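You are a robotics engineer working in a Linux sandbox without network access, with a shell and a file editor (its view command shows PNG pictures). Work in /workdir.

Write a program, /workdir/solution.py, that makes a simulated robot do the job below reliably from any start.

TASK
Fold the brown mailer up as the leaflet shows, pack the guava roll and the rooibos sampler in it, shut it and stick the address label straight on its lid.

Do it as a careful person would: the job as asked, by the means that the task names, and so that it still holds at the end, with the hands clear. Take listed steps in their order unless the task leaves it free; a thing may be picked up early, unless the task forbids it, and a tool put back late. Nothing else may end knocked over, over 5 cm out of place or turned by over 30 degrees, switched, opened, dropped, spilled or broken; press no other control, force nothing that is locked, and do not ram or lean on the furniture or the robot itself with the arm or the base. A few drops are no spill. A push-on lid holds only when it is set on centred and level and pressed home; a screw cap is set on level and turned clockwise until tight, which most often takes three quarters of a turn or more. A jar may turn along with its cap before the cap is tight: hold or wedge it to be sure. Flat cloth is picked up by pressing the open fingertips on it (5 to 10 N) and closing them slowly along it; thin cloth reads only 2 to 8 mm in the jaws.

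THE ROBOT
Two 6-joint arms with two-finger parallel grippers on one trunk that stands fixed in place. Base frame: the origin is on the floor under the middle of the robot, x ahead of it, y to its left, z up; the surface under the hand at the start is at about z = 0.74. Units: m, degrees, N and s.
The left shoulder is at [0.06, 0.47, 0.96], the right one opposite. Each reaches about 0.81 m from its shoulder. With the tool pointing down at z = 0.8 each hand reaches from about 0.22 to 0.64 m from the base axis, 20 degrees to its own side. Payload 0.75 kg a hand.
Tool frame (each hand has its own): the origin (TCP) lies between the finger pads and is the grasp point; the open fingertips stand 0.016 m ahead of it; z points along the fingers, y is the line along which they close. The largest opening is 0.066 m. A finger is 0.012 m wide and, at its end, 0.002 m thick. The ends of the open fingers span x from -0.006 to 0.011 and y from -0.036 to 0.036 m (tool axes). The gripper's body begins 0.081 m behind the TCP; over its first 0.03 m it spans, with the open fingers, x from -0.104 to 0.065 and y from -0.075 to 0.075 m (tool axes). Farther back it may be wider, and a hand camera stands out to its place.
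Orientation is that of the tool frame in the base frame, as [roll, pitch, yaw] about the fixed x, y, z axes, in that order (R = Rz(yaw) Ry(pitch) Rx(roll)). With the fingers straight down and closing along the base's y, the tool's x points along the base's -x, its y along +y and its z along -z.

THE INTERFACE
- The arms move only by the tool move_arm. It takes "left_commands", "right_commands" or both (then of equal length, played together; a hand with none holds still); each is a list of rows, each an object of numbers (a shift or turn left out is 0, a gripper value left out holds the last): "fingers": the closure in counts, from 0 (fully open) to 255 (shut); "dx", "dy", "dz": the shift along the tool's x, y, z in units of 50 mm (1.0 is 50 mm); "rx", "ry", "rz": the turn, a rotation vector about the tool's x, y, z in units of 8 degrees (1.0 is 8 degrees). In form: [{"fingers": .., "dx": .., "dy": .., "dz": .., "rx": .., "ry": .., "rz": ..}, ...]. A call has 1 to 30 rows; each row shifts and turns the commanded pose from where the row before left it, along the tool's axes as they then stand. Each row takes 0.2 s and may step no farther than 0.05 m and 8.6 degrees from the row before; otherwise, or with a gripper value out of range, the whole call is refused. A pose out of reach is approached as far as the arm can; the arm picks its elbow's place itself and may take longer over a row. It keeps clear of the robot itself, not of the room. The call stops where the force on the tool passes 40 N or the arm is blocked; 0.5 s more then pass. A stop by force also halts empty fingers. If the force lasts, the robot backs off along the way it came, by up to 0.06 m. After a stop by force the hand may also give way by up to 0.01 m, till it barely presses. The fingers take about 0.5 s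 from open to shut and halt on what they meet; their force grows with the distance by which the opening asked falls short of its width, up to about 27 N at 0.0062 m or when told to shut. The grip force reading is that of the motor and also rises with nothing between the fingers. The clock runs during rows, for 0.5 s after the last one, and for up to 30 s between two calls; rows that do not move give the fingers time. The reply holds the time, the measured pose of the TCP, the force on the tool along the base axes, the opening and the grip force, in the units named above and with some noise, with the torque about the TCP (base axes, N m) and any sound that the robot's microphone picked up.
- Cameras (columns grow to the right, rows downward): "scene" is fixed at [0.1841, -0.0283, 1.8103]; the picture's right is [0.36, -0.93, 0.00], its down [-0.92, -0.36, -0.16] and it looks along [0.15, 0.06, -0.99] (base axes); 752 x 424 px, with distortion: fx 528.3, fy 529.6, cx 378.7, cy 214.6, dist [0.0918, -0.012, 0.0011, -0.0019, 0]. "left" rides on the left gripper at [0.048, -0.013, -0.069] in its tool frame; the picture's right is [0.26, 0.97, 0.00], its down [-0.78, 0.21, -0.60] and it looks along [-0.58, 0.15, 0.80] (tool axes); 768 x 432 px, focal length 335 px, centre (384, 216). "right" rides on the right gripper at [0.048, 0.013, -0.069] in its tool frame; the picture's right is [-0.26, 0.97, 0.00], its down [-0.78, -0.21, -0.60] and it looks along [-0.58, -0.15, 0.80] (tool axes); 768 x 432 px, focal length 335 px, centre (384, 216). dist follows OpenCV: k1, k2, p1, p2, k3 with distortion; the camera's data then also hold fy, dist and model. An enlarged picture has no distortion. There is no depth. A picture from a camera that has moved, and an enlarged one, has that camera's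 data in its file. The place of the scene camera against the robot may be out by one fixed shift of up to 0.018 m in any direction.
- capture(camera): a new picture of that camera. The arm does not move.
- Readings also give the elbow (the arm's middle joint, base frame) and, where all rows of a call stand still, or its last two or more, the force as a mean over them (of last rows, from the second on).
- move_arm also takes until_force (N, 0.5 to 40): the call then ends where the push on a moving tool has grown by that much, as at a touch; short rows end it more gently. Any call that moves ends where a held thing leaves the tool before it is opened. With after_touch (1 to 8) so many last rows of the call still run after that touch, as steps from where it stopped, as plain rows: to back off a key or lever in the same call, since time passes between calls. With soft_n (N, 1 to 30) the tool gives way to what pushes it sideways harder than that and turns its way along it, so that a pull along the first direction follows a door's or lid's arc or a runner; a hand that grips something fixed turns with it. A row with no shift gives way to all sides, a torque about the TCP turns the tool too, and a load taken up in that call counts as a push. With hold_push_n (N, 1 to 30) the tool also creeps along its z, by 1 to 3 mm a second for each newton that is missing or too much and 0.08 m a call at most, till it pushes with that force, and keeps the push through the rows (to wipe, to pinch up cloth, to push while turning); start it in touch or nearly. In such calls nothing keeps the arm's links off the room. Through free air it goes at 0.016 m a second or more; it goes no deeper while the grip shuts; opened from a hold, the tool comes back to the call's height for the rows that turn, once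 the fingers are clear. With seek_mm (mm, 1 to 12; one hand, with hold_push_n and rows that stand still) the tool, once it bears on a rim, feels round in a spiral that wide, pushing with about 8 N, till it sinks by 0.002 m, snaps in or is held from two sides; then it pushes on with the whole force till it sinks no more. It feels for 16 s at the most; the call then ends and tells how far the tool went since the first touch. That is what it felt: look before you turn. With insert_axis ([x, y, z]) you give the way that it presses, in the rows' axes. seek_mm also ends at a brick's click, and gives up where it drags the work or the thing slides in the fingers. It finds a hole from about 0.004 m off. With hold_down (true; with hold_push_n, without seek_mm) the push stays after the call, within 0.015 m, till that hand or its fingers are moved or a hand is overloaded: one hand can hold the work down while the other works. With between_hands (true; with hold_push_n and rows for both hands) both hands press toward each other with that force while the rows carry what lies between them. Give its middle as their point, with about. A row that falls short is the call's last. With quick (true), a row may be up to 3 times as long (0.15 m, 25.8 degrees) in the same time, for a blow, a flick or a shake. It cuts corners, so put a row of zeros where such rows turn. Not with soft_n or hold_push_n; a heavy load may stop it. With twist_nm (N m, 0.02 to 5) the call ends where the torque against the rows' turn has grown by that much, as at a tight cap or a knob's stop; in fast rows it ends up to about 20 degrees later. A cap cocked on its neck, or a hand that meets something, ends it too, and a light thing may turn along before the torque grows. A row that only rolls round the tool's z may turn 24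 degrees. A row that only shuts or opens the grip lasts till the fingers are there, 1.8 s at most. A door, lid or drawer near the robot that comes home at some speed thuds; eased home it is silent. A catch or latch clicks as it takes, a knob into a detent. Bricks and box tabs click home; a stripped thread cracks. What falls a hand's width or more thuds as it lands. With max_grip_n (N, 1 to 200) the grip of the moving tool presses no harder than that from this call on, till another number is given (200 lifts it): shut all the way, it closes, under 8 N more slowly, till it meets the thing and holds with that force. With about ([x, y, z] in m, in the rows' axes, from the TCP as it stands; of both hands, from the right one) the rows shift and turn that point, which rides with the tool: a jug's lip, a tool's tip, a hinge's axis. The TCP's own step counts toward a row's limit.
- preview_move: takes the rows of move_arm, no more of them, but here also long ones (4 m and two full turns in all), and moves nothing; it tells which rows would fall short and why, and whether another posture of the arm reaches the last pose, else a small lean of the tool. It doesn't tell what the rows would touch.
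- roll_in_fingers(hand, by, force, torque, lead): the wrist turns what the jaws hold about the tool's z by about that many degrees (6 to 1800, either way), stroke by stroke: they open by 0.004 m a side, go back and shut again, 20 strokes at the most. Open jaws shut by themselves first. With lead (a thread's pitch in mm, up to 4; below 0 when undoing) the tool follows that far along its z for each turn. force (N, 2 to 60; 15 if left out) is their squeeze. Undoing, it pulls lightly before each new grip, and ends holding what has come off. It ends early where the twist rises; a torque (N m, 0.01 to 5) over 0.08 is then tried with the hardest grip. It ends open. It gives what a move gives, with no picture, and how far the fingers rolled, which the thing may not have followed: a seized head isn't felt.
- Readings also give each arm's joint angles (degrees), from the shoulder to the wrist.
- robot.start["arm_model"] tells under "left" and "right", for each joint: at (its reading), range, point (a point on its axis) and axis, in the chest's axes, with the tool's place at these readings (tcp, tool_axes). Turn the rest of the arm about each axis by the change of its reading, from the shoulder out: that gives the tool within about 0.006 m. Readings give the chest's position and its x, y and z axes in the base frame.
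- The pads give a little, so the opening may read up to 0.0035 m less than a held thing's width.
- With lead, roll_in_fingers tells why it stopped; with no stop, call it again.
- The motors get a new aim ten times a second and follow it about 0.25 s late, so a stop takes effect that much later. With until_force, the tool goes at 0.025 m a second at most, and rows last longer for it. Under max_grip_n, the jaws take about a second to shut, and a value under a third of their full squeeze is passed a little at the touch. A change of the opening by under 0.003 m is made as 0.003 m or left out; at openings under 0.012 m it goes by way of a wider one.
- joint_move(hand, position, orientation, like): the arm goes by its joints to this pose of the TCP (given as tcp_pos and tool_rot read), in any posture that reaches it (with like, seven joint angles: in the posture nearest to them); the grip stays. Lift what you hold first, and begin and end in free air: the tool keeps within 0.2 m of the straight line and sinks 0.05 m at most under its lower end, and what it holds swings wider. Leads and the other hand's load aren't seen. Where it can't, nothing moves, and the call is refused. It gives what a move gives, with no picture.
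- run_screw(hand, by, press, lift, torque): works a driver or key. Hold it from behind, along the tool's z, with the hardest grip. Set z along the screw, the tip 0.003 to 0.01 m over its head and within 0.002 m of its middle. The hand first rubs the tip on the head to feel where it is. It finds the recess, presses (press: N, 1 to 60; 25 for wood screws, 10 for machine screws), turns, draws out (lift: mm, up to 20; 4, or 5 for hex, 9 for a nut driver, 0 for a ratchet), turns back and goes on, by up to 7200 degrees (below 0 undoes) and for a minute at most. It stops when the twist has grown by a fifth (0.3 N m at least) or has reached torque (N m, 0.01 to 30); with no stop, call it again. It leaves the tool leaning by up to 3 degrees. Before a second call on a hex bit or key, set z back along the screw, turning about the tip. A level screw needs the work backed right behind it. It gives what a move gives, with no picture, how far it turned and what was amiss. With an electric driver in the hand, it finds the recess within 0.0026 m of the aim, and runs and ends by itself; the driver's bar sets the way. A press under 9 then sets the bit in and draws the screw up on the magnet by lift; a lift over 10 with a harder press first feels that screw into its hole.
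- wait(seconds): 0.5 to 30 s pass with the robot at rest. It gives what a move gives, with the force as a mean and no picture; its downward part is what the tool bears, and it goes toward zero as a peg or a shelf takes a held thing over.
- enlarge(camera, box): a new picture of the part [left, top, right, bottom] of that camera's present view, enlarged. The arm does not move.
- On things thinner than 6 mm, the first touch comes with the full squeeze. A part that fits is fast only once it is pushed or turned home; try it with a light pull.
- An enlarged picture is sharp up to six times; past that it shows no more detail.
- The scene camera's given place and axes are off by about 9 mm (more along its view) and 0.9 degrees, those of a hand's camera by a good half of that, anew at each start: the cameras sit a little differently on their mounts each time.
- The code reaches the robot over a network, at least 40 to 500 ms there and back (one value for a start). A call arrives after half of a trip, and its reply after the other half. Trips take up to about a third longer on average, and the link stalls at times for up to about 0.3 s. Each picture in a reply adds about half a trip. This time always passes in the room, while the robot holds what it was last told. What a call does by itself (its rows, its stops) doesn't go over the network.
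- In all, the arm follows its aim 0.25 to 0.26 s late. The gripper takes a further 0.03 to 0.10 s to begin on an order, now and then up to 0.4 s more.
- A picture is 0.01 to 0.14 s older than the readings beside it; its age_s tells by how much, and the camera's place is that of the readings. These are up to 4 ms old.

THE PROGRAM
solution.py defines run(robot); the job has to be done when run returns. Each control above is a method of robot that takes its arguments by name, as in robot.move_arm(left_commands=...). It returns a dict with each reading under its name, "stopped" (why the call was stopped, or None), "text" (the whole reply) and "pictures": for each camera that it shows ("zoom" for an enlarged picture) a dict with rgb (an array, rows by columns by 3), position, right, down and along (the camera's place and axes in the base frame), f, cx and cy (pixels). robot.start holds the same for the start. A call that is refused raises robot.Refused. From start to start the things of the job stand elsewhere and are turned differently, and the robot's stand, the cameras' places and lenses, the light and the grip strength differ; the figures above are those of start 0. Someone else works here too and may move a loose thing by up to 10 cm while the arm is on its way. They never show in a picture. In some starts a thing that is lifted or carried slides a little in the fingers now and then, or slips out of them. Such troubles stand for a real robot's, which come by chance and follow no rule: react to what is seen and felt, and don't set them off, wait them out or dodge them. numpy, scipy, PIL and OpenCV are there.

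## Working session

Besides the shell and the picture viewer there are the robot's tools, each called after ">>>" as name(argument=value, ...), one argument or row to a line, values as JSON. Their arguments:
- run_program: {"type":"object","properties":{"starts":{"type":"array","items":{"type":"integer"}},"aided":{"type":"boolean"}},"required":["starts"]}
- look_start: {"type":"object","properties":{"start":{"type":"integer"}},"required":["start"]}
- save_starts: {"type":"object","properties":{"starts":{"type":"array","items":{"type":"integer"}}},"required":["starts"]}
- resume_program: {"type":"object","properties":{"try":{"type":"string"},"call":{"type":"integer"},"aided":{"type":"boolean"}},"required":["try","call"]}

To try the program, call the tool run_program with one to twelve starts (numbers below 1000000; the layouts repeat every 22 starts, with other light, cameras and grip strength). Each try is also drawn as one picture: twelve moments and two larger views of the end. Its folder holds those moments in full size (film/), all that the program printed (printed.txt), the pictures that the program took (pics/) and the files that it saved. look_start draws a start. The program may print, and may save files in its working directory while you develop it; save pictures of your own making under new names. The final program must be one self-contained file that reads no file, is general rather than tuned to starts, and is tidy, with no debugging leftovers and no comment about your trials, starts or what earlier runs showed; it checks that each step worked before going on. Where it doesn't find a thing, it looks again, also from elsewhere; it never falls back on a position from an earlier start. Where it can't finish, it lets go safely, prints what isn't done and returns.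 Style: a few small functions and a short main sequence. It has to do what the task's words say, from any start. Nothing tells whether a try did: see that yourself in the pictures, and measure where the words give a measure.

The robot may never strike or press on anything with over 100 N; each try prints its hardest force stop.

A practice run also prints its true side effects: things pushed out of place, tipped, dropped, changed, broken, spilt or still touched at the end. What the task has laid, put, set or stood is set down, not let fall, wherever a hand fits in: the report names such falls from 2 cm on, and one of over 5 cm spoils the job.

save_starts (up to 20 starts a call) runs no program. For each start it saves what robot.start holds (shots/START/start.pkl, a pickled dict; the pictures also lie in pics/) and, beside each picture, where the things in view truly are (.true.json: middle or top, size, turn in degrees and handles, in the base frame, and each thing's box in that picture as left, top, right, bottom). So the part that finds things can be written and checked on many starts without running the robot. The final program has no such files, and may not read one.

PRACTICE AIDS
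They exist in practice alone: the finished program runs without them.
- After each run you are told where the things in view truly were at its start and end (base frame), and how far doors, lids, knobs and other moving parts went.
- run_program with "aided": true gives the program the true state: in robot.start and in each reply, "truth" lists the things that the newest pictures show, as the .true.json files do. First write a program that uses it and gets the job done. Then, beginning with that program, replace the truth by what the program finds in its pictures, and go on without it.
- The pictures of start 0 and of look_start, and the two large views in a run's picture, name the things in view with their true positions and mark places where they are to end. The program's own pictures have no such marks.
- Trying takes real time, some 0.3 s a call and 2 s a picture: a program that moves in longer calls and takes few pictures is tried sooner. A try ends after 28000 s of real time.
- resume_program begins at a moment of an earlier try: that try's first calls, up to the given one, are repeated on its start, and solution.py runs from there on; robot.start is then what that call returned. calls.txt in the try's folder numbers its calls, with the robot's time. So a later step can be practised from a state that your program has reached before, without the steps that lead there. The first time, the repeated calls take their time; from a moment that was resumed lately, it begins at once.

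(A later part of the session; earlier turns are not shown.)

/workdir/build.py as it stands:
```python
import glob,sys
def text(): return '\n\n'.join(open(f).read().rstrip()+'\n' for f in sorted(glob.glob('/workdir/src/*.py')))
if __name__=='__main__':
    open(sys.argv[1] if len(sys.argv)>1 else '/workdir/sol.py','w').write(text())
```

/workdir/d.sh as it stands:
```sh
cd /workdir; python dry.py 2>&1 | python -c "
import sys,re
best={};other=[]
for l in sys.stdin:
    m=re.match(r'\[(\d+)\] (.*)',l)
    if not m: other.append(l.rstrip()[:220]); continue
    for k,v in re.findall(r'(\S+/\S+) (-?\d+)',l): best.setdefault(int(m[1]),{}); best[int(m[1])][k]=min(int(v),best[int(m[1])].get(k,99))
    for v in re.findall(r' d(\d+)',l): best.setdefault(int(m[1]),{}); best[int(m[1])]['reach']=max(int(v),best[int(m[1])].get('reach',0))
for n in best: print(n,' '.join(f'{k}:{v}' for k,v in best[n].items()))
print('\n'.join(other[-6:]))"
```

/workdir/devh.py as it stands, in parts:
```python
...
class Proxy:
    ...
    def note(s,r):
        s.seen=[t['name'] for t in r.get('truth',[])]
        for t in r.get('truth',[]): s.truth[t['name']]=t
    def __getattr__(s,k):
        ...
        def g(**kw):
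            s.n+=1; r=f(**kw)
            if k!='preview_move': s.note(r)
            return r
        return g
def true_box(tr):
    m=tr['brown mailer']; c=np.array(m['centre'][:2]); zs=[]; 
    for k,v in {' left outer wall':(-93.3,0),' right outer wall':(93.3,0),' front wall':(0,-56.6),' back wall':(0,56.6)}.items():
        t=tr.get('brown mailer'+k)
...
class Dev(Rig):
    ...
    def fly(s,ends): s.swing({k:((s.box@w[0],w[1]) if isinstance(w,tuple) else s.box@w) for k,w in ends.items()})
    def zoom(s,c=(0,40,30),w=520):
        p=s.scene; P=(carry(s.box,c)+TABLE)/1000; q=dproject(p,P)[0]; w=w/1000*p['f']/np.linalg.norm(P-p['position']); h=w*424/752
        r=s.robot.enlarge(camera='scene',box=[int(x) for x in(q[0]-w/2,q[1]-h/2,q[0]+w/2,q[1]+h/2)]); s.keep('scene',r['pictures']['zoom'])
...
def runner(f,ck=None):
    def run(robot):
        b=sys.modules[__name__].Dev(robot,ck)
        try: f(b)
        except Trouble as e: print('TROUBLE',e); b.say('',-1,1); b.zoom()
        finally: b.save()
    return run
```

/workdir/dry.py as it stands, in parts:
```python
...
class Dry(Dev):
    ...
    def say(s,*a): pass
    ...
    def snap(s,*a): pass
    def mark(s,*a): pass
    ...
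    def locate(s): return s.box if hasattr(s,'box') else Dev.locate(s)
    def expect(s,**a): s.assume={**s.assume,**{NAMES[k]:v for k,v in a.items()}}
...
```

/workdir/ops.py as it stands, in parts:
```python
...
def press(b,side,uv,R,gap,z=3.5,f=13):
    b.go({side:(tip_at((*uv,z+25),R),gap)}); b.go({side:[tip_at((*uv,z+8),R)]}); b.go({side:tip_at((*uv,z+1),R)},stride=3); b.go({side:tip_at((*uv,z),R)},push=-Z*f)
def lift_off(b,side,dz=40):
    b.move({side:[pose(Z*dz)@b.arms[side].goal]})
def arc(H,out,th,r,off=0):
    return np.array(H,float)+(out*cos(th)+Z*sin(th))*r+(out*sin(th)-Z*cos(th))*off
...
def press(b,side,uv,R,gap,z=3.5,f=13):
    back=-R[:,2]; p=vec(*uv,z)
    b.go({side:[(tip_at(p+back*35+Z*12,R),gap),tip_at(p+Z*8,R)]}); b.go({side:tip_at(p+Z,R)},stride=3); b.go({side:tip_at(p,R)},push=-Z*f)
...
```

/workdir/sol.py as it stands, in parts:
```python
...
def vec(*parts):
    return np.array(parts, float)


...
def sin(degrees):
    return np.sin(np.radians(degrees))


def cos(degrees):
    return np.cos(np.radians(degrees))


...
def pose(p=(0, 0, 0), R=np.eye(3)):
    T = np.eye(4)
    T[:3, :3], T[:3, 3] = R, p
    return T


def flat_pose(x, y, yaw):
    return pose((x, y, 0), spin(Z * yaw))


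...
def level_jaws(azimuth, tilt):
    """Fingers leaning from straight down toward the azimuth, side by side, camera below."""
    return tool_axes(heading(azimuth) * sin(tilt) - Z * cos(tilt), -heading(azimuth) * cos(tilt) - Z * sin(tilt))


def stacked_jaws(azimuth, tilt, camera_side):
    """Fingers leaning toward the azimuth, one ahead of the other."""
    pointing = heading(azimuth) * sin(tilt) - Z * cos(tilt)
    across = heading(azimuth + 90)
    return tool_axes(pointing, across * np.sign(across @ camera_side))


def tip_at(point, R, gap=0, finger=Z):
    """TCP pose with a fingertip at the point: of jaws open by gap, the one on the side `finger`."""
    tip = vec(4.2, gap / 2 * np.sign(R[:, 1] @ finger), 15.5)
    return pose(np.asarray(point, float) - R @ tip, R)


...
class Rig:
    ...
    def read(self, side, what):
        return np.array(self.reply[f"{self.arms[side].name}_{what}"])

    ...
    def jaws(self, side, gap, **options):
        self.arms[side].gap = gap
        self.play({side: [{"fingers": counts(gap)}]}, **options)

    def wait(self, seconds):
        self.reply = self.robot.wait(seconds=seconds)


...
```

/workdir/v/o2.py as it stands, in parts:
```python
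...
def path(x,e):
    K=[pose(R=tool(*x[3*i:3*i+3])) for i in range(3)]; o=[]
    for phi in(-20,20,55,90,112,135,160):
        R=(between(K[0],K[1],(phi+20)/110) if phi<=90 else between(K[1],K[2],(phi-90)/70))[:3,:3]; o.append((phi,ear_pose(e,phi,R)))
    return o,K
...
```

>>> resume_program(
  try="043_start21",
  call=96,
  aided=true,
)

```text
start 21: the program ran to its end; ended at 278 s after 33 calls; force stops 0; side effects: parcel is still touched; picture: runs/044_start21/film.png
truly, at the start (base frame, m): brown mailer middle [0.325, -0.013, 0.741], turned -91.0 degrees; guava roll middle [0.374, 0.287, 0.748], turned 177.0 degrees; brown mailer inside top [0.329, -0.013, 0.743], turned -91.0 degrees; rooibos sampler middle [0.407, 0.42, 0.749], turned 110.0 degrees; address label middle [0.282, -0.319, 0.815], turned -119.0 degrees; brown mailer right outer wall middle [0.322, -0.136, 0.741], turned to -0.0 degrees (shut 90.0, open 0.0); brown mailer back wall middle [0.411, -0.015, 0.741], turned to -0.0 degrees (shut 90.0, open 0.0); brown mailer right back ear middle [0.407, -0.13, 0.741], turned to 0.0 degrees (shut 90.0, open 0.0); brown mailer right wall top middle [0.322, -0.169, 0.741], turned to 0.0 degrees (shut 90.0, open 0.0); brown mailer front wall middle [0.239, -0.011, 0.741], turned to 0.0 degrees (shut 90.0, open 0.0); brown mailer right front ear middle [0.238, -0.126, 0.741], turned to -0.0 degrees (shut 90.0, open 0.0); brown mailer right inner wall middle [0.321, -0.201, 0.741], turned to 0.0 degrees (shut 90.0, open 0.0); brown mailer right lid wing middle [0.494, -0.12, 0.741], turned to 0.0 degrees (shut 90.0, open 0.0); brown mailer lid middle [0.496, -0.017, 0.741], turned to -0.0 degrees (shut 90.0, open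 0.0); brown mailer left outer wall middle [0.328, 0.11, 0.741], turned to -0.0 degrees (shut 90.0, open 0.0); brown mailer left back ear middle [0.412, 0.1, 0.741], turned to 0.0 degrees (shut 90.0, open 0.0)
truly, at the end (base frame, m): brown mailer middle [0.422, 0.003, 0.741], turned -98.0 degrees; guava roll middle [0.374, 0.287, 0.748], turned 177.0 degrees; brown mailer inside top [0.426, 0.002, 0.743], turned -98.0 degrees; rooibos sampler middle [0.407, 0.42, 0.749], turned 110.0 degrees; address label middle [0.282, -0.319, 0.815], turned -119.0 degrees; brown mailer left inner wall middle [0.438, 0.109, 0.811], turned to 59.9 degrees (shut 90.0, open 0.0); brown mailer right outer wall middle [0.405, -0.119, 0.742], turned to 0.0 degrees (shut 90.0, open 0.0); brown mailer left wall top middle [0.441, 0.132, 0.791], turned to 33.2 degrees (shut 90.0, open 0.0); brown mailer right front ear middle [0.345, -0.102, 0.769], turned to -0.8 degrees (shut 90.0, open 0.0); brown mailer left front ear middle [0.399, 0.097, 0.773], turned to 89.4 degrees (shut 90.0, open 0.0); brown mailer front wall middle [0.362, 0.012, 0.77], turned to 80.6 degrees (shut 90.0, open 0.0); brown mailer left outer wall middle [0.438, 0.114, 0.765], turned to 51.4 degrees (shut 90.0, open 0.0); brown mailer left back ear middle [0.473, 0.088, 0.774], turned to 86.9 degrees (shut 90.0, open 0.0); brown mailer left lid wing middle [0.512, 0.094, 0.855], turned to 7.7 degrees (shut 90.0, open 0.0); brown mailer right back ear middle [0.468, -0.12, 0.769], turned to -1.1 degrees (shut 90.0, open 0.0); brown mailer right wall top middle [0.4, -0.151, 0.742], turned to -0.0 degrees (shut 90.0, open 0.0)
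truly, parts that move: brown mailer right outer wall turns from 90 (shut) to 0 (open) degrees: -0 at the start, -0 to -0 on the way, 0 at the end; brown mailer back wall turns from 90 (shut) to 0 (open) degrees: -0 at the start, -0 to 83.7 on the way, 78.7 at the end; brown mailer right back ear turns from 90 (shut) to 0 (open) degrees: 0 at the start, -1.1 to 0 on the way, -1.1 at the end; brown mailer right wall top turns from 90 (shut) to 0 (open) degrees: 0 at the start, 0 to 0 on the way, -0 at the end; brown mailer front wall turns from 90 (shut) to 0 (open) degrees: 0 at the start, 0 to 87.4 on the way, 80.6 at the end; brown mailer right front ear turns from 90 (shut) to 0 (open) degrees: -0 at the start, -0.8 to -0 on the way, -0.8 at the end; brown mailer right inner wall turns from 90 (shut) to 0 (open) degrees: 0 at the start, 0 to 0.1 on the way, 0.1 at the end; brown mailer right lid wing turns from 90 (shut) to 0 (open) degrees: 0 at the start, 0 to 0.1 on the way, 0.1 at the end
[250] (10, 0) L e[-9  1 -1] F[-6 -2 -7] g66 [0 0 1] y-97 LWT=4 LbE=93 LfE=93 LiW=4 LoW=5 bW=76 fW=81
[251] (25, 0) L e[-5  2  0] F[-2  0 -6] g66 [0 0 1] y-97 LWT=11 LbE=93 LfE=93 LiW=10 LoW=13 bW=76 fW=81
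[253] (45, 0) L e[-4  1  0] F[-2  1 -7] g66 [0 0 1] y-97 LLidG=8 LWT=13 LfE=93 LiW=12 LoW=32 bW=76 fW=81 lid@=77
[254] (70, 0) L e[-3  1 -1] F[-11 -15   0] g66 [0 0 1] y-97 LLidG=8 LWT=9 LfE=93 LiW=8 LoW=61 bW=76 fW=81 lid@=77
[256] (88, 0) L e[-4  2  0] F[-11 -14   0] g66 [0 0 1] y-97 LLidG=8 LWT=8 LfE=93 LiW=7 LoW=80 bW=76 fW=81 lid@=77
[259] off L e[-1  0 -1] F[ 6 14 -3] g66 [0 0 1] y-97 LbE=93 LfE=93 LoW=36 bW=76 fW=81
CKPT prefold 044_start21 call 110
[262] (42, 0) L e[-11   4   3] F[-14 -13   7] g64 [1 1 1] y-98 LoW=39 bW=76 fW=81 lid@=77
[264] (65, 0) L e[-2  3  4] F[-1 -2 -3] g66 [2 1 1] y-98 LWT=9 LfE=93 LiW=6 LoW=60 bW=76 fW=81
[266] (92, 0) L e[-3  1  0] F[ -8 -10   3] g66 [2 1 1] y-98 LWT=8 LbE=93 LfE=93 LiW=6 LoW=86 bW=76 fW=81
[268] (93, 30) L e[-4  1  0] F[-10 -12   3] g66 [2 1 1] y-98 LWT=17 LbE=101 LfE=106 LiW=12 LoW=93 bW=76 fW=81
[269] (93, 60) L e[-4  1  2] F[ -9 -11   5] g66 [2 1 1] y-98 LWT=42 LbE=101 LfE=107 LiW=13 LoW=93 bW=76 fW=81
[270] (93, 90) L e[-2  2  3] F[ -9 -12   4] g60 [2 1 1] y-98 LWT=65 LbE=103 LfE=106 LiW=19 LoW=93 bW=77 fW=81
[271] (91, 115) L e[0 2 6] F[-10 -13   6] g48 [2 1 1] y-98 LWT=62 LbE=104 LfE=107 LiW=45 LoW=93 bW=78 fW=81
[272] (90, 140) L e[0 3 7] F[-12 -14   8] g35 [2 1 1] y-98 LWT=56 LbE=97 LfE=98 LiW=80 LoW=92 bW=77 fW=80
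[273] (90, 160) L e[ 2  3 12] F[-12 -15  13] g24 [2 1 1] y-98 LWT=51 LbE=94 LfE=94 LiW=101 LoW=91 bW=78 fW=81
[275] (90, 180) L e[ 5  4 16] F[11 11  6] g16 [2 2 1] y-98 LWT=50 LbE=89 LfE=89 LiW=113 LoW=90 bW=78 fW=81
 [0.2329, -0.293, 1.14]
left joints allow a turn about the tool's z of: [30.0, -310.0]
chest position: [-0.0002, -0.0002, 0.9599]
chest axes: [[1.0, 0.0, 0.0004], [0.0, 1.0, 0.0], [-0.0004, 0.0, 1.0]]
[276] shut L e[ 4  4 16] F[10 11  5] g16 [2 2 1] y-98 LWT=50 LbE=90 LfE=89 LiW=114 LoW=90 bW=78 fW=81
 [0.2329, -0.293, 1.14]
left joints allow a turn about the tool's z of: [30.0, -310.0]
chest position: [-0.0002, -0.0002, 0.9599]
chest axes: [[1.0, 0.0, 0.0004], [0.0, 1.0, 0.0], [-0.0004, 0.0, 1.0]]
[277] open [2 2 1] y-98 LWT=49 LbE=89 LfE=89 LiW=101 LoW=89 bW=79 fW=81
[278] up [2 1 1] y-98 LLidG=8 LWT=33 LbE=87 LfE=89 LiW=60 LoW=52 bW=79 fW=81 lid@=79
CKPT sideL 044_start21 call 129
```

View /workdir/v/last.png

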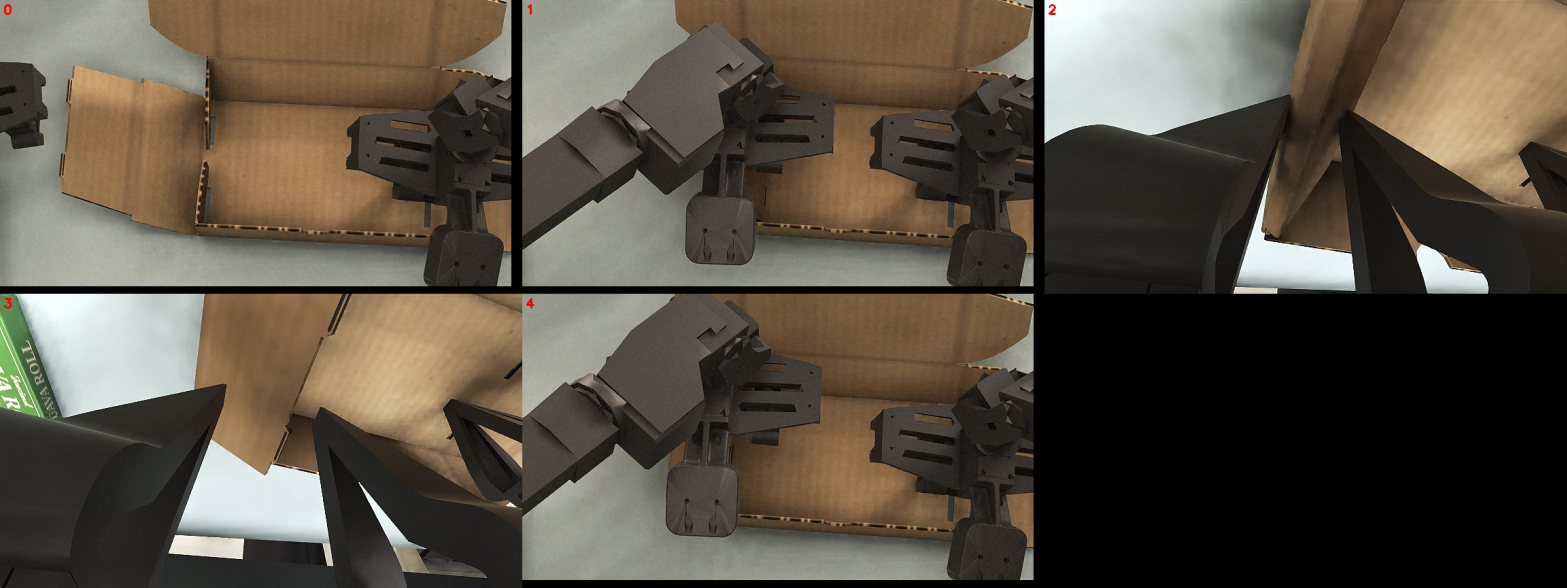

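```bash
cd /workdir && cat > solution.py <<'E'
import sys; sys.path.insert(0,'/workdir')
from ops import *
CK='earsL'
def side_pose(s,a,be,r,tilt,gap,lead=False,dz=0,v=-8):
    out=X*s; p=arc(arc(arc(vec(s*93.3,v,1.5+dz),out,a,59.1),out,a+min(90,be*.7),6.8),out,a+be,r,1.5)
    gap=min(gap,(96-s*p[0])/cos(tilt)) if be>60 else gap
    return tip_at(p,stacked_jaws(90+s*(90-.6*tilt),tilt,Y),gap,-out if lead else out),gap
def main(b):
    b.locate(); b.expect(wallb=78,wallf=82,wingL=8,earLf=93,earLb=93); RH=stacked_jaws(180,20,Y); s=-1
    lift_off(b,1,15); press(b,1,(62,-12),RH,0,3,16)
    R=level_jaws(-15,52); b.go({s:[tip_at((-165,105,125),R),tip_at((-112,105,122),R)]}); b.go({s:tip_at((-112,48,125),R)},stride=10,tag='lid')
    b.go({s:[tip_at((-112,80,125),R),tip_at((-160,80,125),R)]},tag='off')
    R=level_jaws(25,44); b.go({s:[tip_at((-140,-85,80),R),tip_at((-78,-80,48),R)]}); b.go({s:tip_at((-78,-55,48),R)},stride=6,tag='front')
    b.go({s:[tip_at((-78,-80,48),R),tip_at((-140,-85,80),R)]},tag='off'); b.expect(wallb=85,wallf=85)
    P=lambda *a:side_pose(s,*a)
    def go(*a,**k): b.expect(outerL=min(a[0],90),topL=a[1]/2,innerL=a[1]/2); b.go({s:P(*a)},tag=f'{a[:2]}',**k); print(*[l for l in b.reply['text'].split('\n') if 'sound' in l],end='')
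    b.fly({s:P(20,0,76,8,66)}); b.locate()
    b.go({s:P(5,0,71,8,66)}); b.go({s:P(-.3,0,70,8,66)},stride=4); b.go({s:P(-.3,0,47,8,66)},stride=6)
    b.go({s:[P(*a) for a in((10,0,49,8,66),(25,0,51,10,66),(45,0,50,12,66),(70,0,47,14,66),(94,0,44,14,66))]},stride=10,tag='up'); b.wait(2)
    b.go({s:[P(60,0,50,14,66),P(36,0,64,14,66)]},tag='off',stride=15,rest=2); b.expect(outerL=43)
    b.go({s:[pose((-20,0,25))@P(36,0,64,14,66)[0],pose((-15,0,45))@P(36,0,64,14,66,1)[0],pose((-15,0,0))@P(36,0,64,14,66,1)[0]]}); b.mark('prefold')
    b.go({s:[P(*a) for a in((50,0,50,15,66,1),(70,0,46,20,66,1),(90,0,42,25,66,1))]},stride=10,tag='up')
    for a in((91,30,42,25,66,1),(91,60,42,25,66,1,-2),(90,90,42,20,66,1,-4),(90,115,42,12,66,1,-8),(90,140,42,5,66,1,-11),(90,160,42,0,66,1,-13)): go(*a,stride=8)
    b.snap(s)
    go(90,180,42,0,8,1,-13,stride=4); b.jaws(s,0); b.say('shut',s); print(b.reply['text'])
    b.jaws(s,40); b.say('open'); lift_off(b,s,80); b.say('up'); b.snap(s); b.mark('sideL')
run=runner(main,CK)
E
sh d.sh | head -8
```

```text
11 L.f-/wingL:-9 L.f+/wingL:-9
12 L.f+/wingL:-9 L.f-/wingL:-9
13 L.f+/wallf:-9 L.f+/earLf:-8 L.f-/wallf:-9 L.f-/earLf:-4
14 L.f+/wallf:9
18 L.f-/guava:16
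22 L.f+/innerL:-1 L.f-/innerL:-3
16 L.f+/innerL:-9 L.f-/outerL:-9 L.f-/topL:0 L.f-/earLf:3 L.f-/innerL:5 L.f-/earLb:4 L.cam/wingL:8 L.rail/R.rail:30 L.f+/earLf:1 L.f+/earLb:1 L.f+/topL:1 L.f+/outerL:7
26 L.cam/wingL:10
```

>>> resume_program(
  try="043_start21",
  call=96,
  aided=true,
)

```text
start 21: the program ran to its end; ended at 292 s after 31 calls; force stops 0; side effects: parcel is still touched; picture: runs/045_start21/film.png
truly, at the start (base frame, m): brown mailer middle [0.325, -0.013, 0.741], turned -91.0 degrees; guava roll middle [0.374, 0.287, 0.748], turned 177.0 degrees; brown mailer inside top [0.329, -0.013, 0.743], turned -91.0 degrees; rooibos sampler middle [0.407, 0.42, 0.749], turned 110.0 degrees; address label middle [0.282, -0.319, 0.815], turned -119.0 degrees; brown mailer right outer wall middle [0.322, -0.136, 0.741], turned to -0.0 degrees (shut 90.0, open 0.0); brown mailer back wall middle [0.411, -0.015, 0.741], turned to -0.0 degrees (shut 90.0, open 0.0); brown mailer right back ear middle [0.407, -0.13, 0.741], turned to 0.0 degrees (shut 90.0, open 0.0); brown mailer right wall top middle [0.322, -0.169, 0.741], turned to 0.0 degrees (shut 90.0, open 0.0); brown mailer front wall middle [0.239, -0.011, 0.741], turned to 0.0 degrees (shut 90.0, open 0.0); brown mailer right front ear middle [0.238, -0.126, 0.741], turned to -0.0 degrees (shut 90.0, open 0.0); brown mailer right inner wall middle [0.321, -0.201, 0.741], turned to 0.0 degrees (shut 90.0, open 0.0); brown mailer right lid wing middle [0.494, -0.12, 0.741], turned to 0.0 degrees (shut 90.0, open 0.0); brown mailer lid middle [0.496, -0.017, 0.741], turned to -0.0 degrees (shut 90.0, open 0.0); brown mailer left outer wall middle [0.328, 0.11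, 0.741], turned to -0.0 degrees (shut 90.0, open 0.0); brown mailer left back ear middle [0.412, 0.1, 0.741], turned to 0.0 degrees (shut 90.0, open 0.0)
truly, at the end (base frame, m): brown mailer middle [0.423, 0.002, 0.741], turned -98.0 degrees; guava roll middle [0.374, 0.287, 0.748], turned 177.0 degrees; brown mailer inside top [0.426, 0.002, 0.743], turned -98.0 degrees; rooibos sampler middle [0.407, 0.42, 0.749], turned 110.0 degrees; address label middle [0.282, -0.319, 0.815], turned -119.0 degrees; brown mailer left wall top middle [0.436, 0.092, 0.802], turned to 73.5 degrees (shut 90.0, open 0.0); brown mailer right outer wall middle [0.404, -0.119, 0.742], turned to 0.0 degrees (shut 90.0, open 0.0); brown mailer right front ear middle [0.347, -0.102, 0.77], turned to -0.8 degrees (shut 90.0, open 0.0); brown mailer left inner wall middle [0.435, 0.088, 0.773], turned to 105.5 degrees (shut 90.0, open 0.0); brown mailer left outer wall middle [0.436, 0.095, 0.771], turned to 89.7 degrees (shut 90.0, open 0.0); brown mailer left front ear middle [0.402, 0.097, 0.772], turned to 89.5 degrees (shut 90.0, open 0.0); brown mailer front wall middle [0.364, 0.011, 0.771], turned to 84.4 degrees (shut 90.0, open 0.0); brown mailer left lid wing middle [0.502, 0.095, 0.856], turned to 12.3 degrees (shut 90.0, open 0.0); brown mailer left back ear middle [0.471, 0.086, 0.772], turned to 89.5 degrees (shut 90.0, open 0.0); brown mailer right back ear middle [0.465, -0.12, 0.769], turned to -1.1 degrees (shut 90.0, open 0.0); brown mailer right wall top middle [0.4, -0.152, 0.742], turned to -0.0 degrees (shut 90.0, open 0.0)
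truly, parts that move: brown mailer right outer wall turns from 90 (shut) to 0 (open) degrees: -0 at the start, -0 to -0 on the way, 0 at the end; brown mailer back wall turns from 90 (shut) to 0 (open) degrees: -0 at the start, -0 to 92.1 on the way, 83.1 at the end; brown mailer right back ear turns from 90 (shut) to 0 (open) degrees: 0 at the start, -1.1 to 0 on the way, -1.1 at the end; brown mailer right wall top turns from 90 (shut) to 0 (open) degrees: 0 at the start, 0 to 0 on the way, -0 at the end; brown mailer front wall turns from 90 (shut) to 0 (open) degrees: 0 at the start, 0 to 92.4 on the way, 84.4 at the end; brown mailer right front ear turns from 90 (shut) to 0 (open) degrees: -0 at the start, -0.8 to -0 on the way, -0.8 at the end; brown mailer right inner wall turns from 90 (shut) to 0 (open) degrees: 0 at the start, 0 to 0.1 on the way, 0.1 at the end; brown mailer right lid wing turns from 90 (shut) to 0 (open) degrees: 0 at the start, 0 to 0.1 on the way, 0.1 at the end
5] off L e[-4  2 -4] F[ 4 21 -5] g0 [ 2 -1  1] y-97 LLidG=12 LbE=93 bW=83 fW=81 lid@=83
[249] front L e[-1 -3  1] F[ -8 -14   7] g0 [2 0 1] y-97 LbE=93 LfE=93 bW=82 fW=92
[250] off L e[-2  1  1] F[ 7  9 -7] g0 [2 0 1] y-98 LfE=93 bW=82 fW=85
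[263] up L e[-2  2  0] F[-12 -14  -1] g66 [1 1 1] y-98 LLidG=12 LWT=7 LiW=6 LoW=87 bW=82 fW=85 lid@=82
[269] off L e[-1  2 -1] F[ 4  8 -6] g66 [1 1 1] y-98 LLidG=12 LfE=93 LoW=46 bW=82 fW=85 lid@=82
CKPT prefold 045_start21 call 114
[274] up L e[-3  2  0] F[-5 -7  4] g66 [1 1 1] y-98 LLidG=12 LWT=4 LfE=93 LiW=4 LoW=87 bW=82 fW=85 lid@=82
[275] (91, 30) L e[-4  2 -1] F[ -9 -12   3] g66 [1 1 1] y-98 LLidG=12 LWT=17 LbE=96 LfE=100 LiW=13 LoW=91 bW=82 fW=85 lid@=82
[277] (91, 60) L e[-4  1  1] F[ -9 -11   4] g66 [1 1 1] y-98 LLidG=12 LWT=46 LbE=96 LfE=100 LiW=13 LoW=91 bW=82 fW=85 lid@=82
[278] (90, 90) L e[-3  2  2] F[-10 -12   4] g54 [1 1 1] y-98 LWT=78 LbE=96 LfE=99 LiW=13 LoW=91 bW=82 fW=84
[280] (90, 115) L e[-1  2  4] F[ -9 -12   5] g48 [1 1 1] y-98 LWT=85 LbE=95 LfE=93 LiW=36 LoW=90 bW=83 fW=84
[281] (90, 140) L e[2 2 3] F[-10 -13   4] g38 [1 1 1] y-98 LWT=89 LbE=92 LfE=92 LiW=57 LoW=90 bW=84 fW=84
[282] (90, 160) L e[2 2 5] F[ -8 -13   3] g25 [1 1 1] y-98 LWT=91 LbE=90 LfE=90 LiW=72 LoW=89 bW=84 fW=84
[284] (90, 180) L e[0 3 7] F[11 12 -1] g9 [2 1 1] y-98 LWT=73 LbE=90 LfE=90 LiW=107 LoW=90 bW=83 fW=84
[289] shut L e[0 3 7] F[12 12 -1] g9 [2 2 1] y-98 LWT=73 LbE=90 LfE=90 LiW=107 LoW=90 bW=83 fW=84
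time: 289.2
left_tcp_pos: [0.4232, 0.0956, 0.769]
left_tool_rot: [177.6, 1.6, -4.0]
left_wrist_force: [10.6, -13.1, -1.2]
left_mean force: [10.26, -12.7, -1.42]
left_torque: [0.29, 0.15, -0.06]
left_opening: 0.0089
left_gripper_force: 6.0
left_joint angles: [44.8, 47.4, 0.0, 72.8, 3.3, 59.5, -140.9]
left_elbow: [0.245, 0.286, 1.119]
right_tcp_pos: [0.3991, -0.0608, 0.7593]
right_tool_rot: [-159.9, 1.7, -9.5]
right_wrist_force: [0.8, -1.4, 18.2]
right_mean force: [0.25, -1.33, 17.96]
right_torque: [0.12, -0.2, 0.01]
right_opening: 0.0
right_gripper_force: 25.7
right_joint angles: [45.6, 42.6, 0.0, 87.5, 21.9, 36.0, -140.8]
right_elbow: [0.233, -0.2927, 1.1399]
left joints allow a turn about the tool's z of: [30.0, -310.0]
chest position: [-0.0002, -0.0002, 0.9599]
chest axes: [[1.0, 0.0, 0.0004], [0.0, 1.0, 0.0], [-0.0004, 0.0, 1.0]]
[290] open [2 2 1] y-98 LWT=74 LbE=90 LfE=90 LiW=106 LoW=90 bW=83 fW=84
[292] up [2 2 1] y-98 LLidG=12 LWT=74 LbE=90 LfE=90 LiW=106 LoW=90 bW=83 fW=84 lid@=84
CKPT sideL 045_start21 call 127
```

```bash
cd /workdir && cp solution.py v/s_side.py
tail -9 runs/045_start21/calls.txt | cut -c1-220; head -4 runs/045_start21/printed.txt; python - <<'E'
import pickle
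print(list(pickle.load(open('shots/21/start.pkl','rb'))))
E
```

```text
119 279.8 s move_arm
120 281.4 s move_arm
121 282.4 s move_arm
122 282.5 s capture
123 283.6 s move_arm
124 289.2 s move_arm
125 290.2 s move_arm
126 291.5 s move_arm
127 291.6 s capture
[244] lid L e[-4  1 -4] F[ 4 20 -5] g0 [ 2 -1  1] y-97 LLidG=12 LbE=93 bW=92 fW=81 lid@=92
[245] off L e[-4  2 -4] F[ 4 21 -5] g0 [ 2 -1  1] y-97 LLidG=12 LbE=93 bW=83 fW=81 lid@=83
[249] front L e[-1 -3  1] F[ -8 -14   7] g0 [2 0 1] y-97 LbE=93 LfE=93 bW=82 fW=92
[250] off L e[-2  1  1] F[ 7  9 -7] g0 [2 0 1] y-98 LfE=93 bW=82 fW=85
['stopped', 'text', 'time', 'left_tcp_pos', 'left_tool_rot', 'left_wrist_force', 'left_torque', 'left_opening', 'left_gripper_force', 'left_joint angles', 'left_elbow', 'right_tcp_pos', 'right_tool_rot', 'right_wrist_force', 'right_torque', 'right_opening', 'right_gripper_force', 'right_joint angles', 'right_elbow', 'chest position', 'chest axes', 'pictures', 'arm_model']
```

View /workdir/v/last.png

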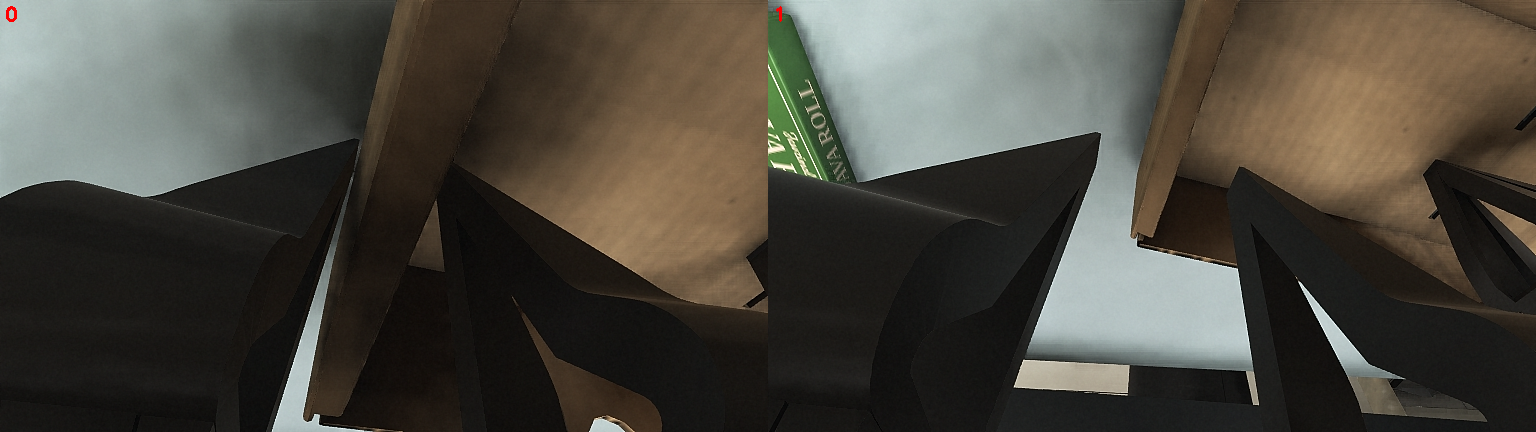

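```bash
cd /workdir && python - <<'E'
s=open('devh.py').read()
s=s.replace("""            if k!='preview_move': s.note(r)
""","""            if k!='preview_move': s.note(r)
            if k=='move_arm':
                for l in r['text'].split('\\n'):
                    if not l.startswith(('time','left','right','chest','stopped')): print('  >>',l[:150])
""")
open('devh.py','w').write(s)
E
cat >> ops.py <<'E'
def inward(s,az,tilt): return level_jaws(90+s*(90-az),tilt)
def ear_pose(s,e,phi,az,tilt,z,r=44):
    return tip_at(vec(s*90,e*57.5,z)+r*vec(s*cos(phi),-e*sin(phi),0)+5*vec(s*sin(phi),e*cos(phi),0),inward(s,az,tilt))
EAR={1:((-20,-22,48,12),(20,-10,50,13),(55,4,52,16),(90,5,52,19),(125,9,52,16),(155,14,52,12)),-1:((-20,26,46,11),(20,22,46,12),(55,16,46,16),(90,10,46,19),(125,0,46,16),(155,-12,48,12))}
def LR(s): return 'LR'[s>0]
def ears(b,s):
    b.fly({s:(tip_at((s*165,0,80),inward(s,5,46)),0)})
    for e in(1,-1):
        P=[ear_pose(s,e,*a) for a in EAR[e]]
        b.go({s:[pose((s*25,0,62))@P[0],P[0]]}); b.go({s:P[1:]},stride=10,tag='ear'); b.wait(8)
        b.go({s:[P[4],P[3],pose((s*25,0,10))@P[3],tip_at((s*160,0,75),inward(s,10,48))]},stride=15,tag='off'); b.expect(**{'ear'+LR(s)+'fb'[e>0]:90})
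def upright(b,s):
    R=inward(s,-15,52); b.go({s:[tip_at((s*165,105,125),R),tip_at((s*112,105,122),R)]}); b.go({s:tip_at((s*112,48,125),R)},stride=10,tag='lid')
    b.go({s:[tip_at((s*112,80,125),R),tip_at((s*160,80,125),R)]})
    R=inward(s,25,44); b.go({s:[tip_at((s*140,-85,80),R),tip_at((s*78,-80,48),R)]}); b.go({s:tip_at((s*78,-55,48),R)},stride=6,tag='front')
    b.go({s:[tip_at((s*78,-80,48),R),tip_at((s*140,-85,80),R)]},tag='off'); b.expect(wallb=85,wallf=85)
def side_pose(s,a,be,r,tilt,gap,lead=False,dz=0,v=-8):
    out=X*s; p=arc(arc(arc(vec(s*93.3,v,1.5+dz),out,a,59.1),out,a+min(90,be*.7),6.8),out,a+be,r,1.5)
    gap=min(gap,(96-s*p[0])/cos(tilt)) if be>60 else gap
    return tip_at(p,stacked_jaws(90+s*(90-.6*tilt),tilt,Y),gap,-out if lead else out),gap
def roll(b,s):
    P=lambda *a:side_pose(s,*a)
    b.fly({s:P(20,0,76,8,66)}); b.locate()
    b.go({s:P(5,0,71,8,66)}); b.go({s:P(-.3,0,70,8,66)},stride=4); b.go({s:P(-.3,0,47,8,66)},stride=6)
    b.go({s:[P(*a) for a in((10,0,49,8,66),(25,0,51,10,66),(45,0,50,12,66),(70,0,47,14,66),(94,0,44,14,66))]},stride=10,tag='up'); b.wait(2)
    b.go({s:[P(60,0,50,14,66),P(36,0,64,14,66)]},tag='off',stride=15,rest=2)
    b.go({s:[pose((s*20,0,25))@P(36,0,64,14,66)[0],pose((s*15,0,45))@P(36,0,64,14,66,1)[0],pose((s*15,0,0))@P(36,0,64,14,66,1)[0]]})
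    b.go({s:[P(*a) for a in((50,0,50,15,66,1),(70,0,46,20,66,1),(90,0,42,25,66,1))]},stride=10,tag='up')
    b.go({s:[P(*a) for a in((91,30,42,25,66,1),(91,60,42,25,66,1,-2),(90,90,42,20,66,1,-4),(90,115,42,12,66,1,-8),(90,140,42,5,66,1,-11),(90,160,42,0,66,1,-13))]},stride=8,tag='160')
    b.go({s:P(90,180,42,0,0,1,-13)},stride=3,rest=2,tag='shut'); print(b.read(s,'gripper_force'))
    b.jaws(s,40); lift_off(b,s,80); b.say('up'); b.expect(**{k+LR(s):90 for k in('outer','top','inner')})
def wall_pose(s,z=28,v=-8): return tip_at((s*90,v,z),stacked_jaws(0,0,Y))
def shift(b,s,to):
    b.fly({s:(wall_pose(s,90),40)}); b.go({s:wall_pose(s)}); b.jaws(s,0); print(b.read(s,'gripper_force')); b.go({s:wall_pose(s,36)})
    b.box=to; b.go({s:wall_pose(s,36)},stride=20,swing=4); b.go({s:wall_pose(s,27)},stride=4,rest=2); b.jaws(s,40); lift_off(b,s,70); b.say('shifted',s); b.locate()
E
cat > solution.py <<'E'
import sys; sys.path.insert(0,'/workdir')
from ops import *
CK='sideL'
def main(b):
    b.locate(); b.expect(wallb=84,wallf=84,wingL=12,earLf=90,earLb=90,outerL=90,topL=90,innerL=90); RH=stacked_jaws(0,14,Y)
    lift_off(b,1,100); b.go({1:tip_at((150,-30,130),stacked_jaws(180,20,Y))})
    shift(b,-1,flat_pose(420,70,-90))
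    b.go({-1:(tip_at((-45,-12,80),RH),0)}); press(b,-1,(-45,-12),RH,0,3,16); b.locate()
    ears(b,1); upright(b,1); b.mark('earsR'); roll(b,1); lift_off(b,-1,100); b.mark('tray')
    b.fly({s:tip_at((s*230,-60,150),inward(s,20,40)) for s in(-1,1)}); b.zoom((0,20,60),420); b.snap(-1); b.snap(1)
run=runner(main,CK)
E
sh d.sh | head -12
```

```text
7 L.cam/wingL:8 L.f+/earLf:-9 L.f+/earLb:6 L.f+/outerL:2 L.f+/topL:-3 L.f+/innerL:-9 L.f-/earLf:-9 L.f-/earLb:6 L.f-/outerL:-9 L.f-/topL:-3 L.f-/innerL:1 L.cam/lid:2
8 L.f-/innerL:1 L.f-/earLf:4 L.f-/outerL:6 L.f-/topL:1 L.f-/earLb:10 L.cam/topL:10 L.cam/outerL:12 L.cam/innerL:11
9 R.f+/earRb:-1 R.f-/earRb:-2 R.rail/earRf:2 R.rail/earRb:8 R.rail/wingR:1 R.cam/table:14 R.f-/earRf:-7 R.f+/earRf:-9 R.f+/wingR:-9 R.f-/wingR:-9 R.f-/wallf:-9 R.f+/wallf:-9 L.rail/R.f-:19 L.rail/R.rail:3
0.0
0.0
```

```bash
cd /workdir && python - <<'E'
s=open('ops.py').read()
s=s.replace("b.go({s:wall_pose(s,27)},stride=4,rest=2); b.jaws(s,40); lift_off(b,s,70); b.say('shifted',s); b.locate()","b.go({s:wall_pose(s,28)},stride=4); b.go({s:wall_pose(s,27)},push=-Z*8,rest=2); b.say('shifted',s); b.locate()")
open('ops.py','w').write(s)
s=open('solution.py').read()
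s=s.replace("    b.go({-1:(tip_at((-45,-12,80),RH),0)}); press(b,-1,(-45,-12),RH,0,3,16); b.locate()\n","").replace("lift_off(b,-1,100)","b.go({-1:wall_pose(-1)}); b.jaws(-1,40); lift_off(b,-1,80)")
open('solution.py','w').write(s)
E
sh d.sh | head -12
```

```text
7 L.cam/wingL:8 L.f+/earLf:-9 L.f+/earLb:6 L.f+/outerL:2 L.f+/topL:-3 L.f+/innerL:-9 L.f-/earLf:-9 L.f-/earLb:6 L.f-/outerL:-9 L.f-/topL:-3 L.f-/innerL:1 L.cam/lid:2
8 R.f+/earRb:-1 R.f-/earRb:-2 R.rail/earRf:2 R.rail/earRb:8 R.rail/wingR:1 R.cam/table:14 R.f-/earRf:-7 R.f+/earRf:-9 R.f+/wingR:-9 R.f-/wingR:-9 R.f-/wallf:-9 R.f+/wallf:-9 L.rail/R.rail:23 L.f+/earLf:-9 L.f+/earLb:5 L.f+/outerL:2 L.f+/topL:-3 L.f+/innerL:-9 L.f-/earLf:-9 L.f-/earLb:5 L.f-/outerL:-9 L.f-/topL:-3 L.f-/innerL:2 L.cam/wingL:7
0.0
0.0
```

>>> resume_program(
  try="045_start21",
  call=127,
  aided=true,
)

```text
start 21: the program ran to its end; ended at 394 s after 44 calls; force stops 0; side effects: none; picture: runs/046_start21/film.png
truly, at the start (base frame, m): brown mailer middle [0.325, -0.013, 0.741], turned -91.0 degrees; guava roll middle [0.374, 0.287, 0.748], turned 177.0 degrees; brown mailer inside top [0.329, -0.013, 0.743], turned -91.0 degrees; rooibos sampler middle [0.407, 0.42, 0.749], turned 110.0 degrees; address label middle [0.282, -0.319, 0.815], turned -119.0 degrees; brown mailer right outer wall middle [0.322, -0.136, 0.741], turned to -0.0 degrees (shut 90.0, open 0.0); brown mailer back wall middle [0.411, -0.015, 0.741], turned to -0.0 degrees (shut 90.0, open 0.0); brown mailer right back ear middle [0.407, -0.13, 0.741], turned to 0.0 degrees (shut 90.0, open 0.0); brown mailer right wall top middle [0.322, -0.169, 0.741], turned to 0.0 degrees (shut 90.0, open 0.0); brown mailer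 front wall middle [0.239, -0.011, 0.741], turned to 0.0 degrees (shut 90.0, open 0.0); brown mailer right front ear middle [0.238, -0.126, 0.741], turned to -0.0 degrees (shut 90.0, open 0.0); brown mailer right inner wall middle [0.321, -0.201, 0.741], turned to 0.0 degrees (shut 90.0, open 0.0); brown mailer right lid wing middle [0.494, -0.12, 0.741], turned to 0.0 degrees (shut 90.0, open 0.0); brown mailer lid middle [0.496, -0.017, 0.741], turned to -0.0 degrees (shut 90.0, open 0.0); brown mailer left outer wall middle [0.328, 0.11, 0.741], turned to -0.0 degrees (shut 90.0, open 0.0); brown mailer left back ear middle [0.412, 0.1, 0.741], turned to 0.0 degrees (shut 90.0, open 0.0)
truly, at the end (base frame, m): brown mailer middle [0.42, 0.075, 0.741], turned -87.0 degrees; guava roll middle [0.374, 0.287, 0.748], turned 177.0 degrees; brown mailer inside top [0.424, 0.076, 0.743], turned -87.0 degrees; rooibos sampler middle [0.407, 0.42, 0.749], turned 110.0 degrees; address label middle [0.282, -0.319, 0.815], turned -119.0 degrees; brown mailer right inner wall middle [0.429, -0.112, 0.743], turned to 0.4 degrees (shut 90.0, open 0.0); brown mailer left lid wing middle [0.473, 0.182, 0.856], turned to 4.5 degrees (shut 90.0, open 0.0); brown mailer left wall top middle [0.416, 0.166, 0.801], turned to 75.5 degrees (shut 90.0, open 0.0); brown mailer right lid wing middle [0.484, -0.025, 0.856], turned to 1.4 degrees (shut 90.0, open 0.0); brown mailer right wall top middle [0.427, -0.08, 0.742], turned to 0.1 degrees (shut 90.0, open 0.0); brown mailer left front ear middle [0.385, 0.164, 0.769], turned to 89.5 degrees (shut 90.0, open 0.0); brown mailer left outer wall middle [0.416, 0.169, 0.771], turned to 89.7 degrees (shut 90.0, open 0.0); brown mailer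 right front ear middle [0.393, -0.014, 0.769], turned to 92.9 degrees (shut 90.0, open 0.0); brown mailer left inner wall middle [0.417, 0.162, 0.773], turned to 103.6 degrees (shut 90.0, open 0.0); brown mailer right outer wall middle [0.426, -0.047, 0.742], turned to 0.5 degrees (shut 90.0, open 0.0); brown mailer left back ear middle [0.449, 0.167, 0.771], turned to 89.5 degrees (shut 90.0, open 0.0)
truly, parts that move: brown mailer right outer wall turns from 90 (shut) to 0 (open) degrees: -0 at the start, -0 to 0.8 on the way, 0.5 at the end; brown mailer back wall turns from 90 (shut) to 0 (open) degrees: -0 at the start, -0 to 92.1 on the way, 88.2 at the end; brown mailer right back ear turns from 90 (shut) to 0 (open) degrees: 0 at the start, 0 to 0 on the way, 0 at the end; brown mailer right wall top turns from 90 (shut) to 0 (open) degrees: 0 at the start, -0.1 to 0.1 on the way, 0.1 at the end; brown mailer front wall turns from 90 (shut) to 0 (open) degrees: 0 at the start, 0 to 92.4 on the way, 91.1 at the end; brown mailer right front ear turns from 90 (shut) to 0 (open) degrees: -0 at the start, -0.8 to 156.7 on the way, 92.9 at the end; brown mailer right inner wall turns from 90 (shut) to 0 (open) degrees: 0 at the start, 0 to 0.4 on the way, 0.4 at the end; brown mailer right lid wing turns from 90 (shut) to 0 (open) degrees: 0 at the start, -2.5 to 12.2 on the way, 1.4 at the end
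32.9
[302] shifted L e[-3  1  0] F[ -8 -10  11] g8 [-3 -2  1] y-90 LLidG=12 LWT=75 LbE=90 LfE=90 LiW=106 LoW=90 bW=83 fW=84 lid@=83
[313] ear R e[0 5 4] F[11 -8  6] g0 [-1  1  2] y-89 LLidG=12 LWT=75 LbE=90 LfE=90 LiW=106 LoW=90 bW=83 fW=84 lid@=83
[325] off R e[0 1 2] F[-7  9 -8] g0 [-1  2  1] y-89 LWT=75 LbE=90 LfE=90 LiW=106 LoW=90 bW=83 fW=84 lid@=83
[330] ear R e[-1  2  4] F[ 9 -9  5] g0 [-1  2  1] y-89 LLidG=12 LWT=75 LbE=90 LfE=90 LiW=106 LoW=90 RfE=157 bW=83 fW=84 lid@=83
[342] off R e[-1  1  2] F[-7  9 -7] g0 [-1  2  1] y-89 LWT=75 LbE=90 LfE=90 LiW=105 LoW=90 RfE=93 bW=83 fW=84 lid@=83
[346] lid R e[3 4 1] F[-8 18 -4] g0 [ 0 -1  2] y-90 LWT=75 LbE=90 LfE=90 LiW=105 Lid=5 LoW=90 RLidG=12 bW=88 fW=84 lid@=93
[351] front R e[-3 -1  3] F[ 7 -8  6] g0 [0 2 1] y-89 LLidG=4 LWT=76 LbE=90 LfE=90 LiW=105 LoW=90 RfE=93 bW=88 fW=91 lid@=89
[353] off R e[0 3 3] F[-8  6 -6] g0 [0 2 1] y-88 LLidG=4 LWT=76 LbE=90 LfE=90 LiW=105 LoW=90 RfE=93 bW=88 fW=91 lid@=89
CKPT earsR 046_start21 call 151
[366] up R e[1 0 4] F[ 16 -13  -2] g66 [-1  1  1] y-88 LLidG=4 LWT=76 LbE=90 LfE=90 LiW=105 LoW=90 bW=88 fW=91 lid@=89
[372] off R e[-1  1  2] F[-11  11  -3] g66 [-1  1  1] y-88 LLidG=4 LWT=76 LbE=90 LfE=90 LiW=105 LoW=90 bW=88 fW=91 lid@=89
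[377] up R e[-1  0  4] F[ 9 -7  2] g66 [-1  1  1] y-88 LLidG=4 LWT=76 LbE=90 LfE=90 LiW=105 LoW=90 RfE=93 bW=88 fW=91 lid@=89
[381] 160 R e[-2  2  4] F[ 17 -14   3] g26 [-1  1  1] y-88 LLidG=4 LWT=76 LbE=90 LfE=90 LiW=105 LoW=90 RfE=93 bW=88 fW=91 lid@=89
[382] shut R e[0 3 5] F[-11  10   7] g2 [-1  1  1] y-88 LLidG=4 LWT=76 LbE=90 LfE=90 LiW=104 LoW=90 RfE=95 bW=88 fW=91 lid@=89
32.7
[385] up [-1  1  1] y-88 LLidG=4 LWT=76 LbE=90 LfE=90 LiW=104 LoW=90 RfE=93 bW=88 fW=91 lid@=89
CKPT tray 046_start21 call 167
```

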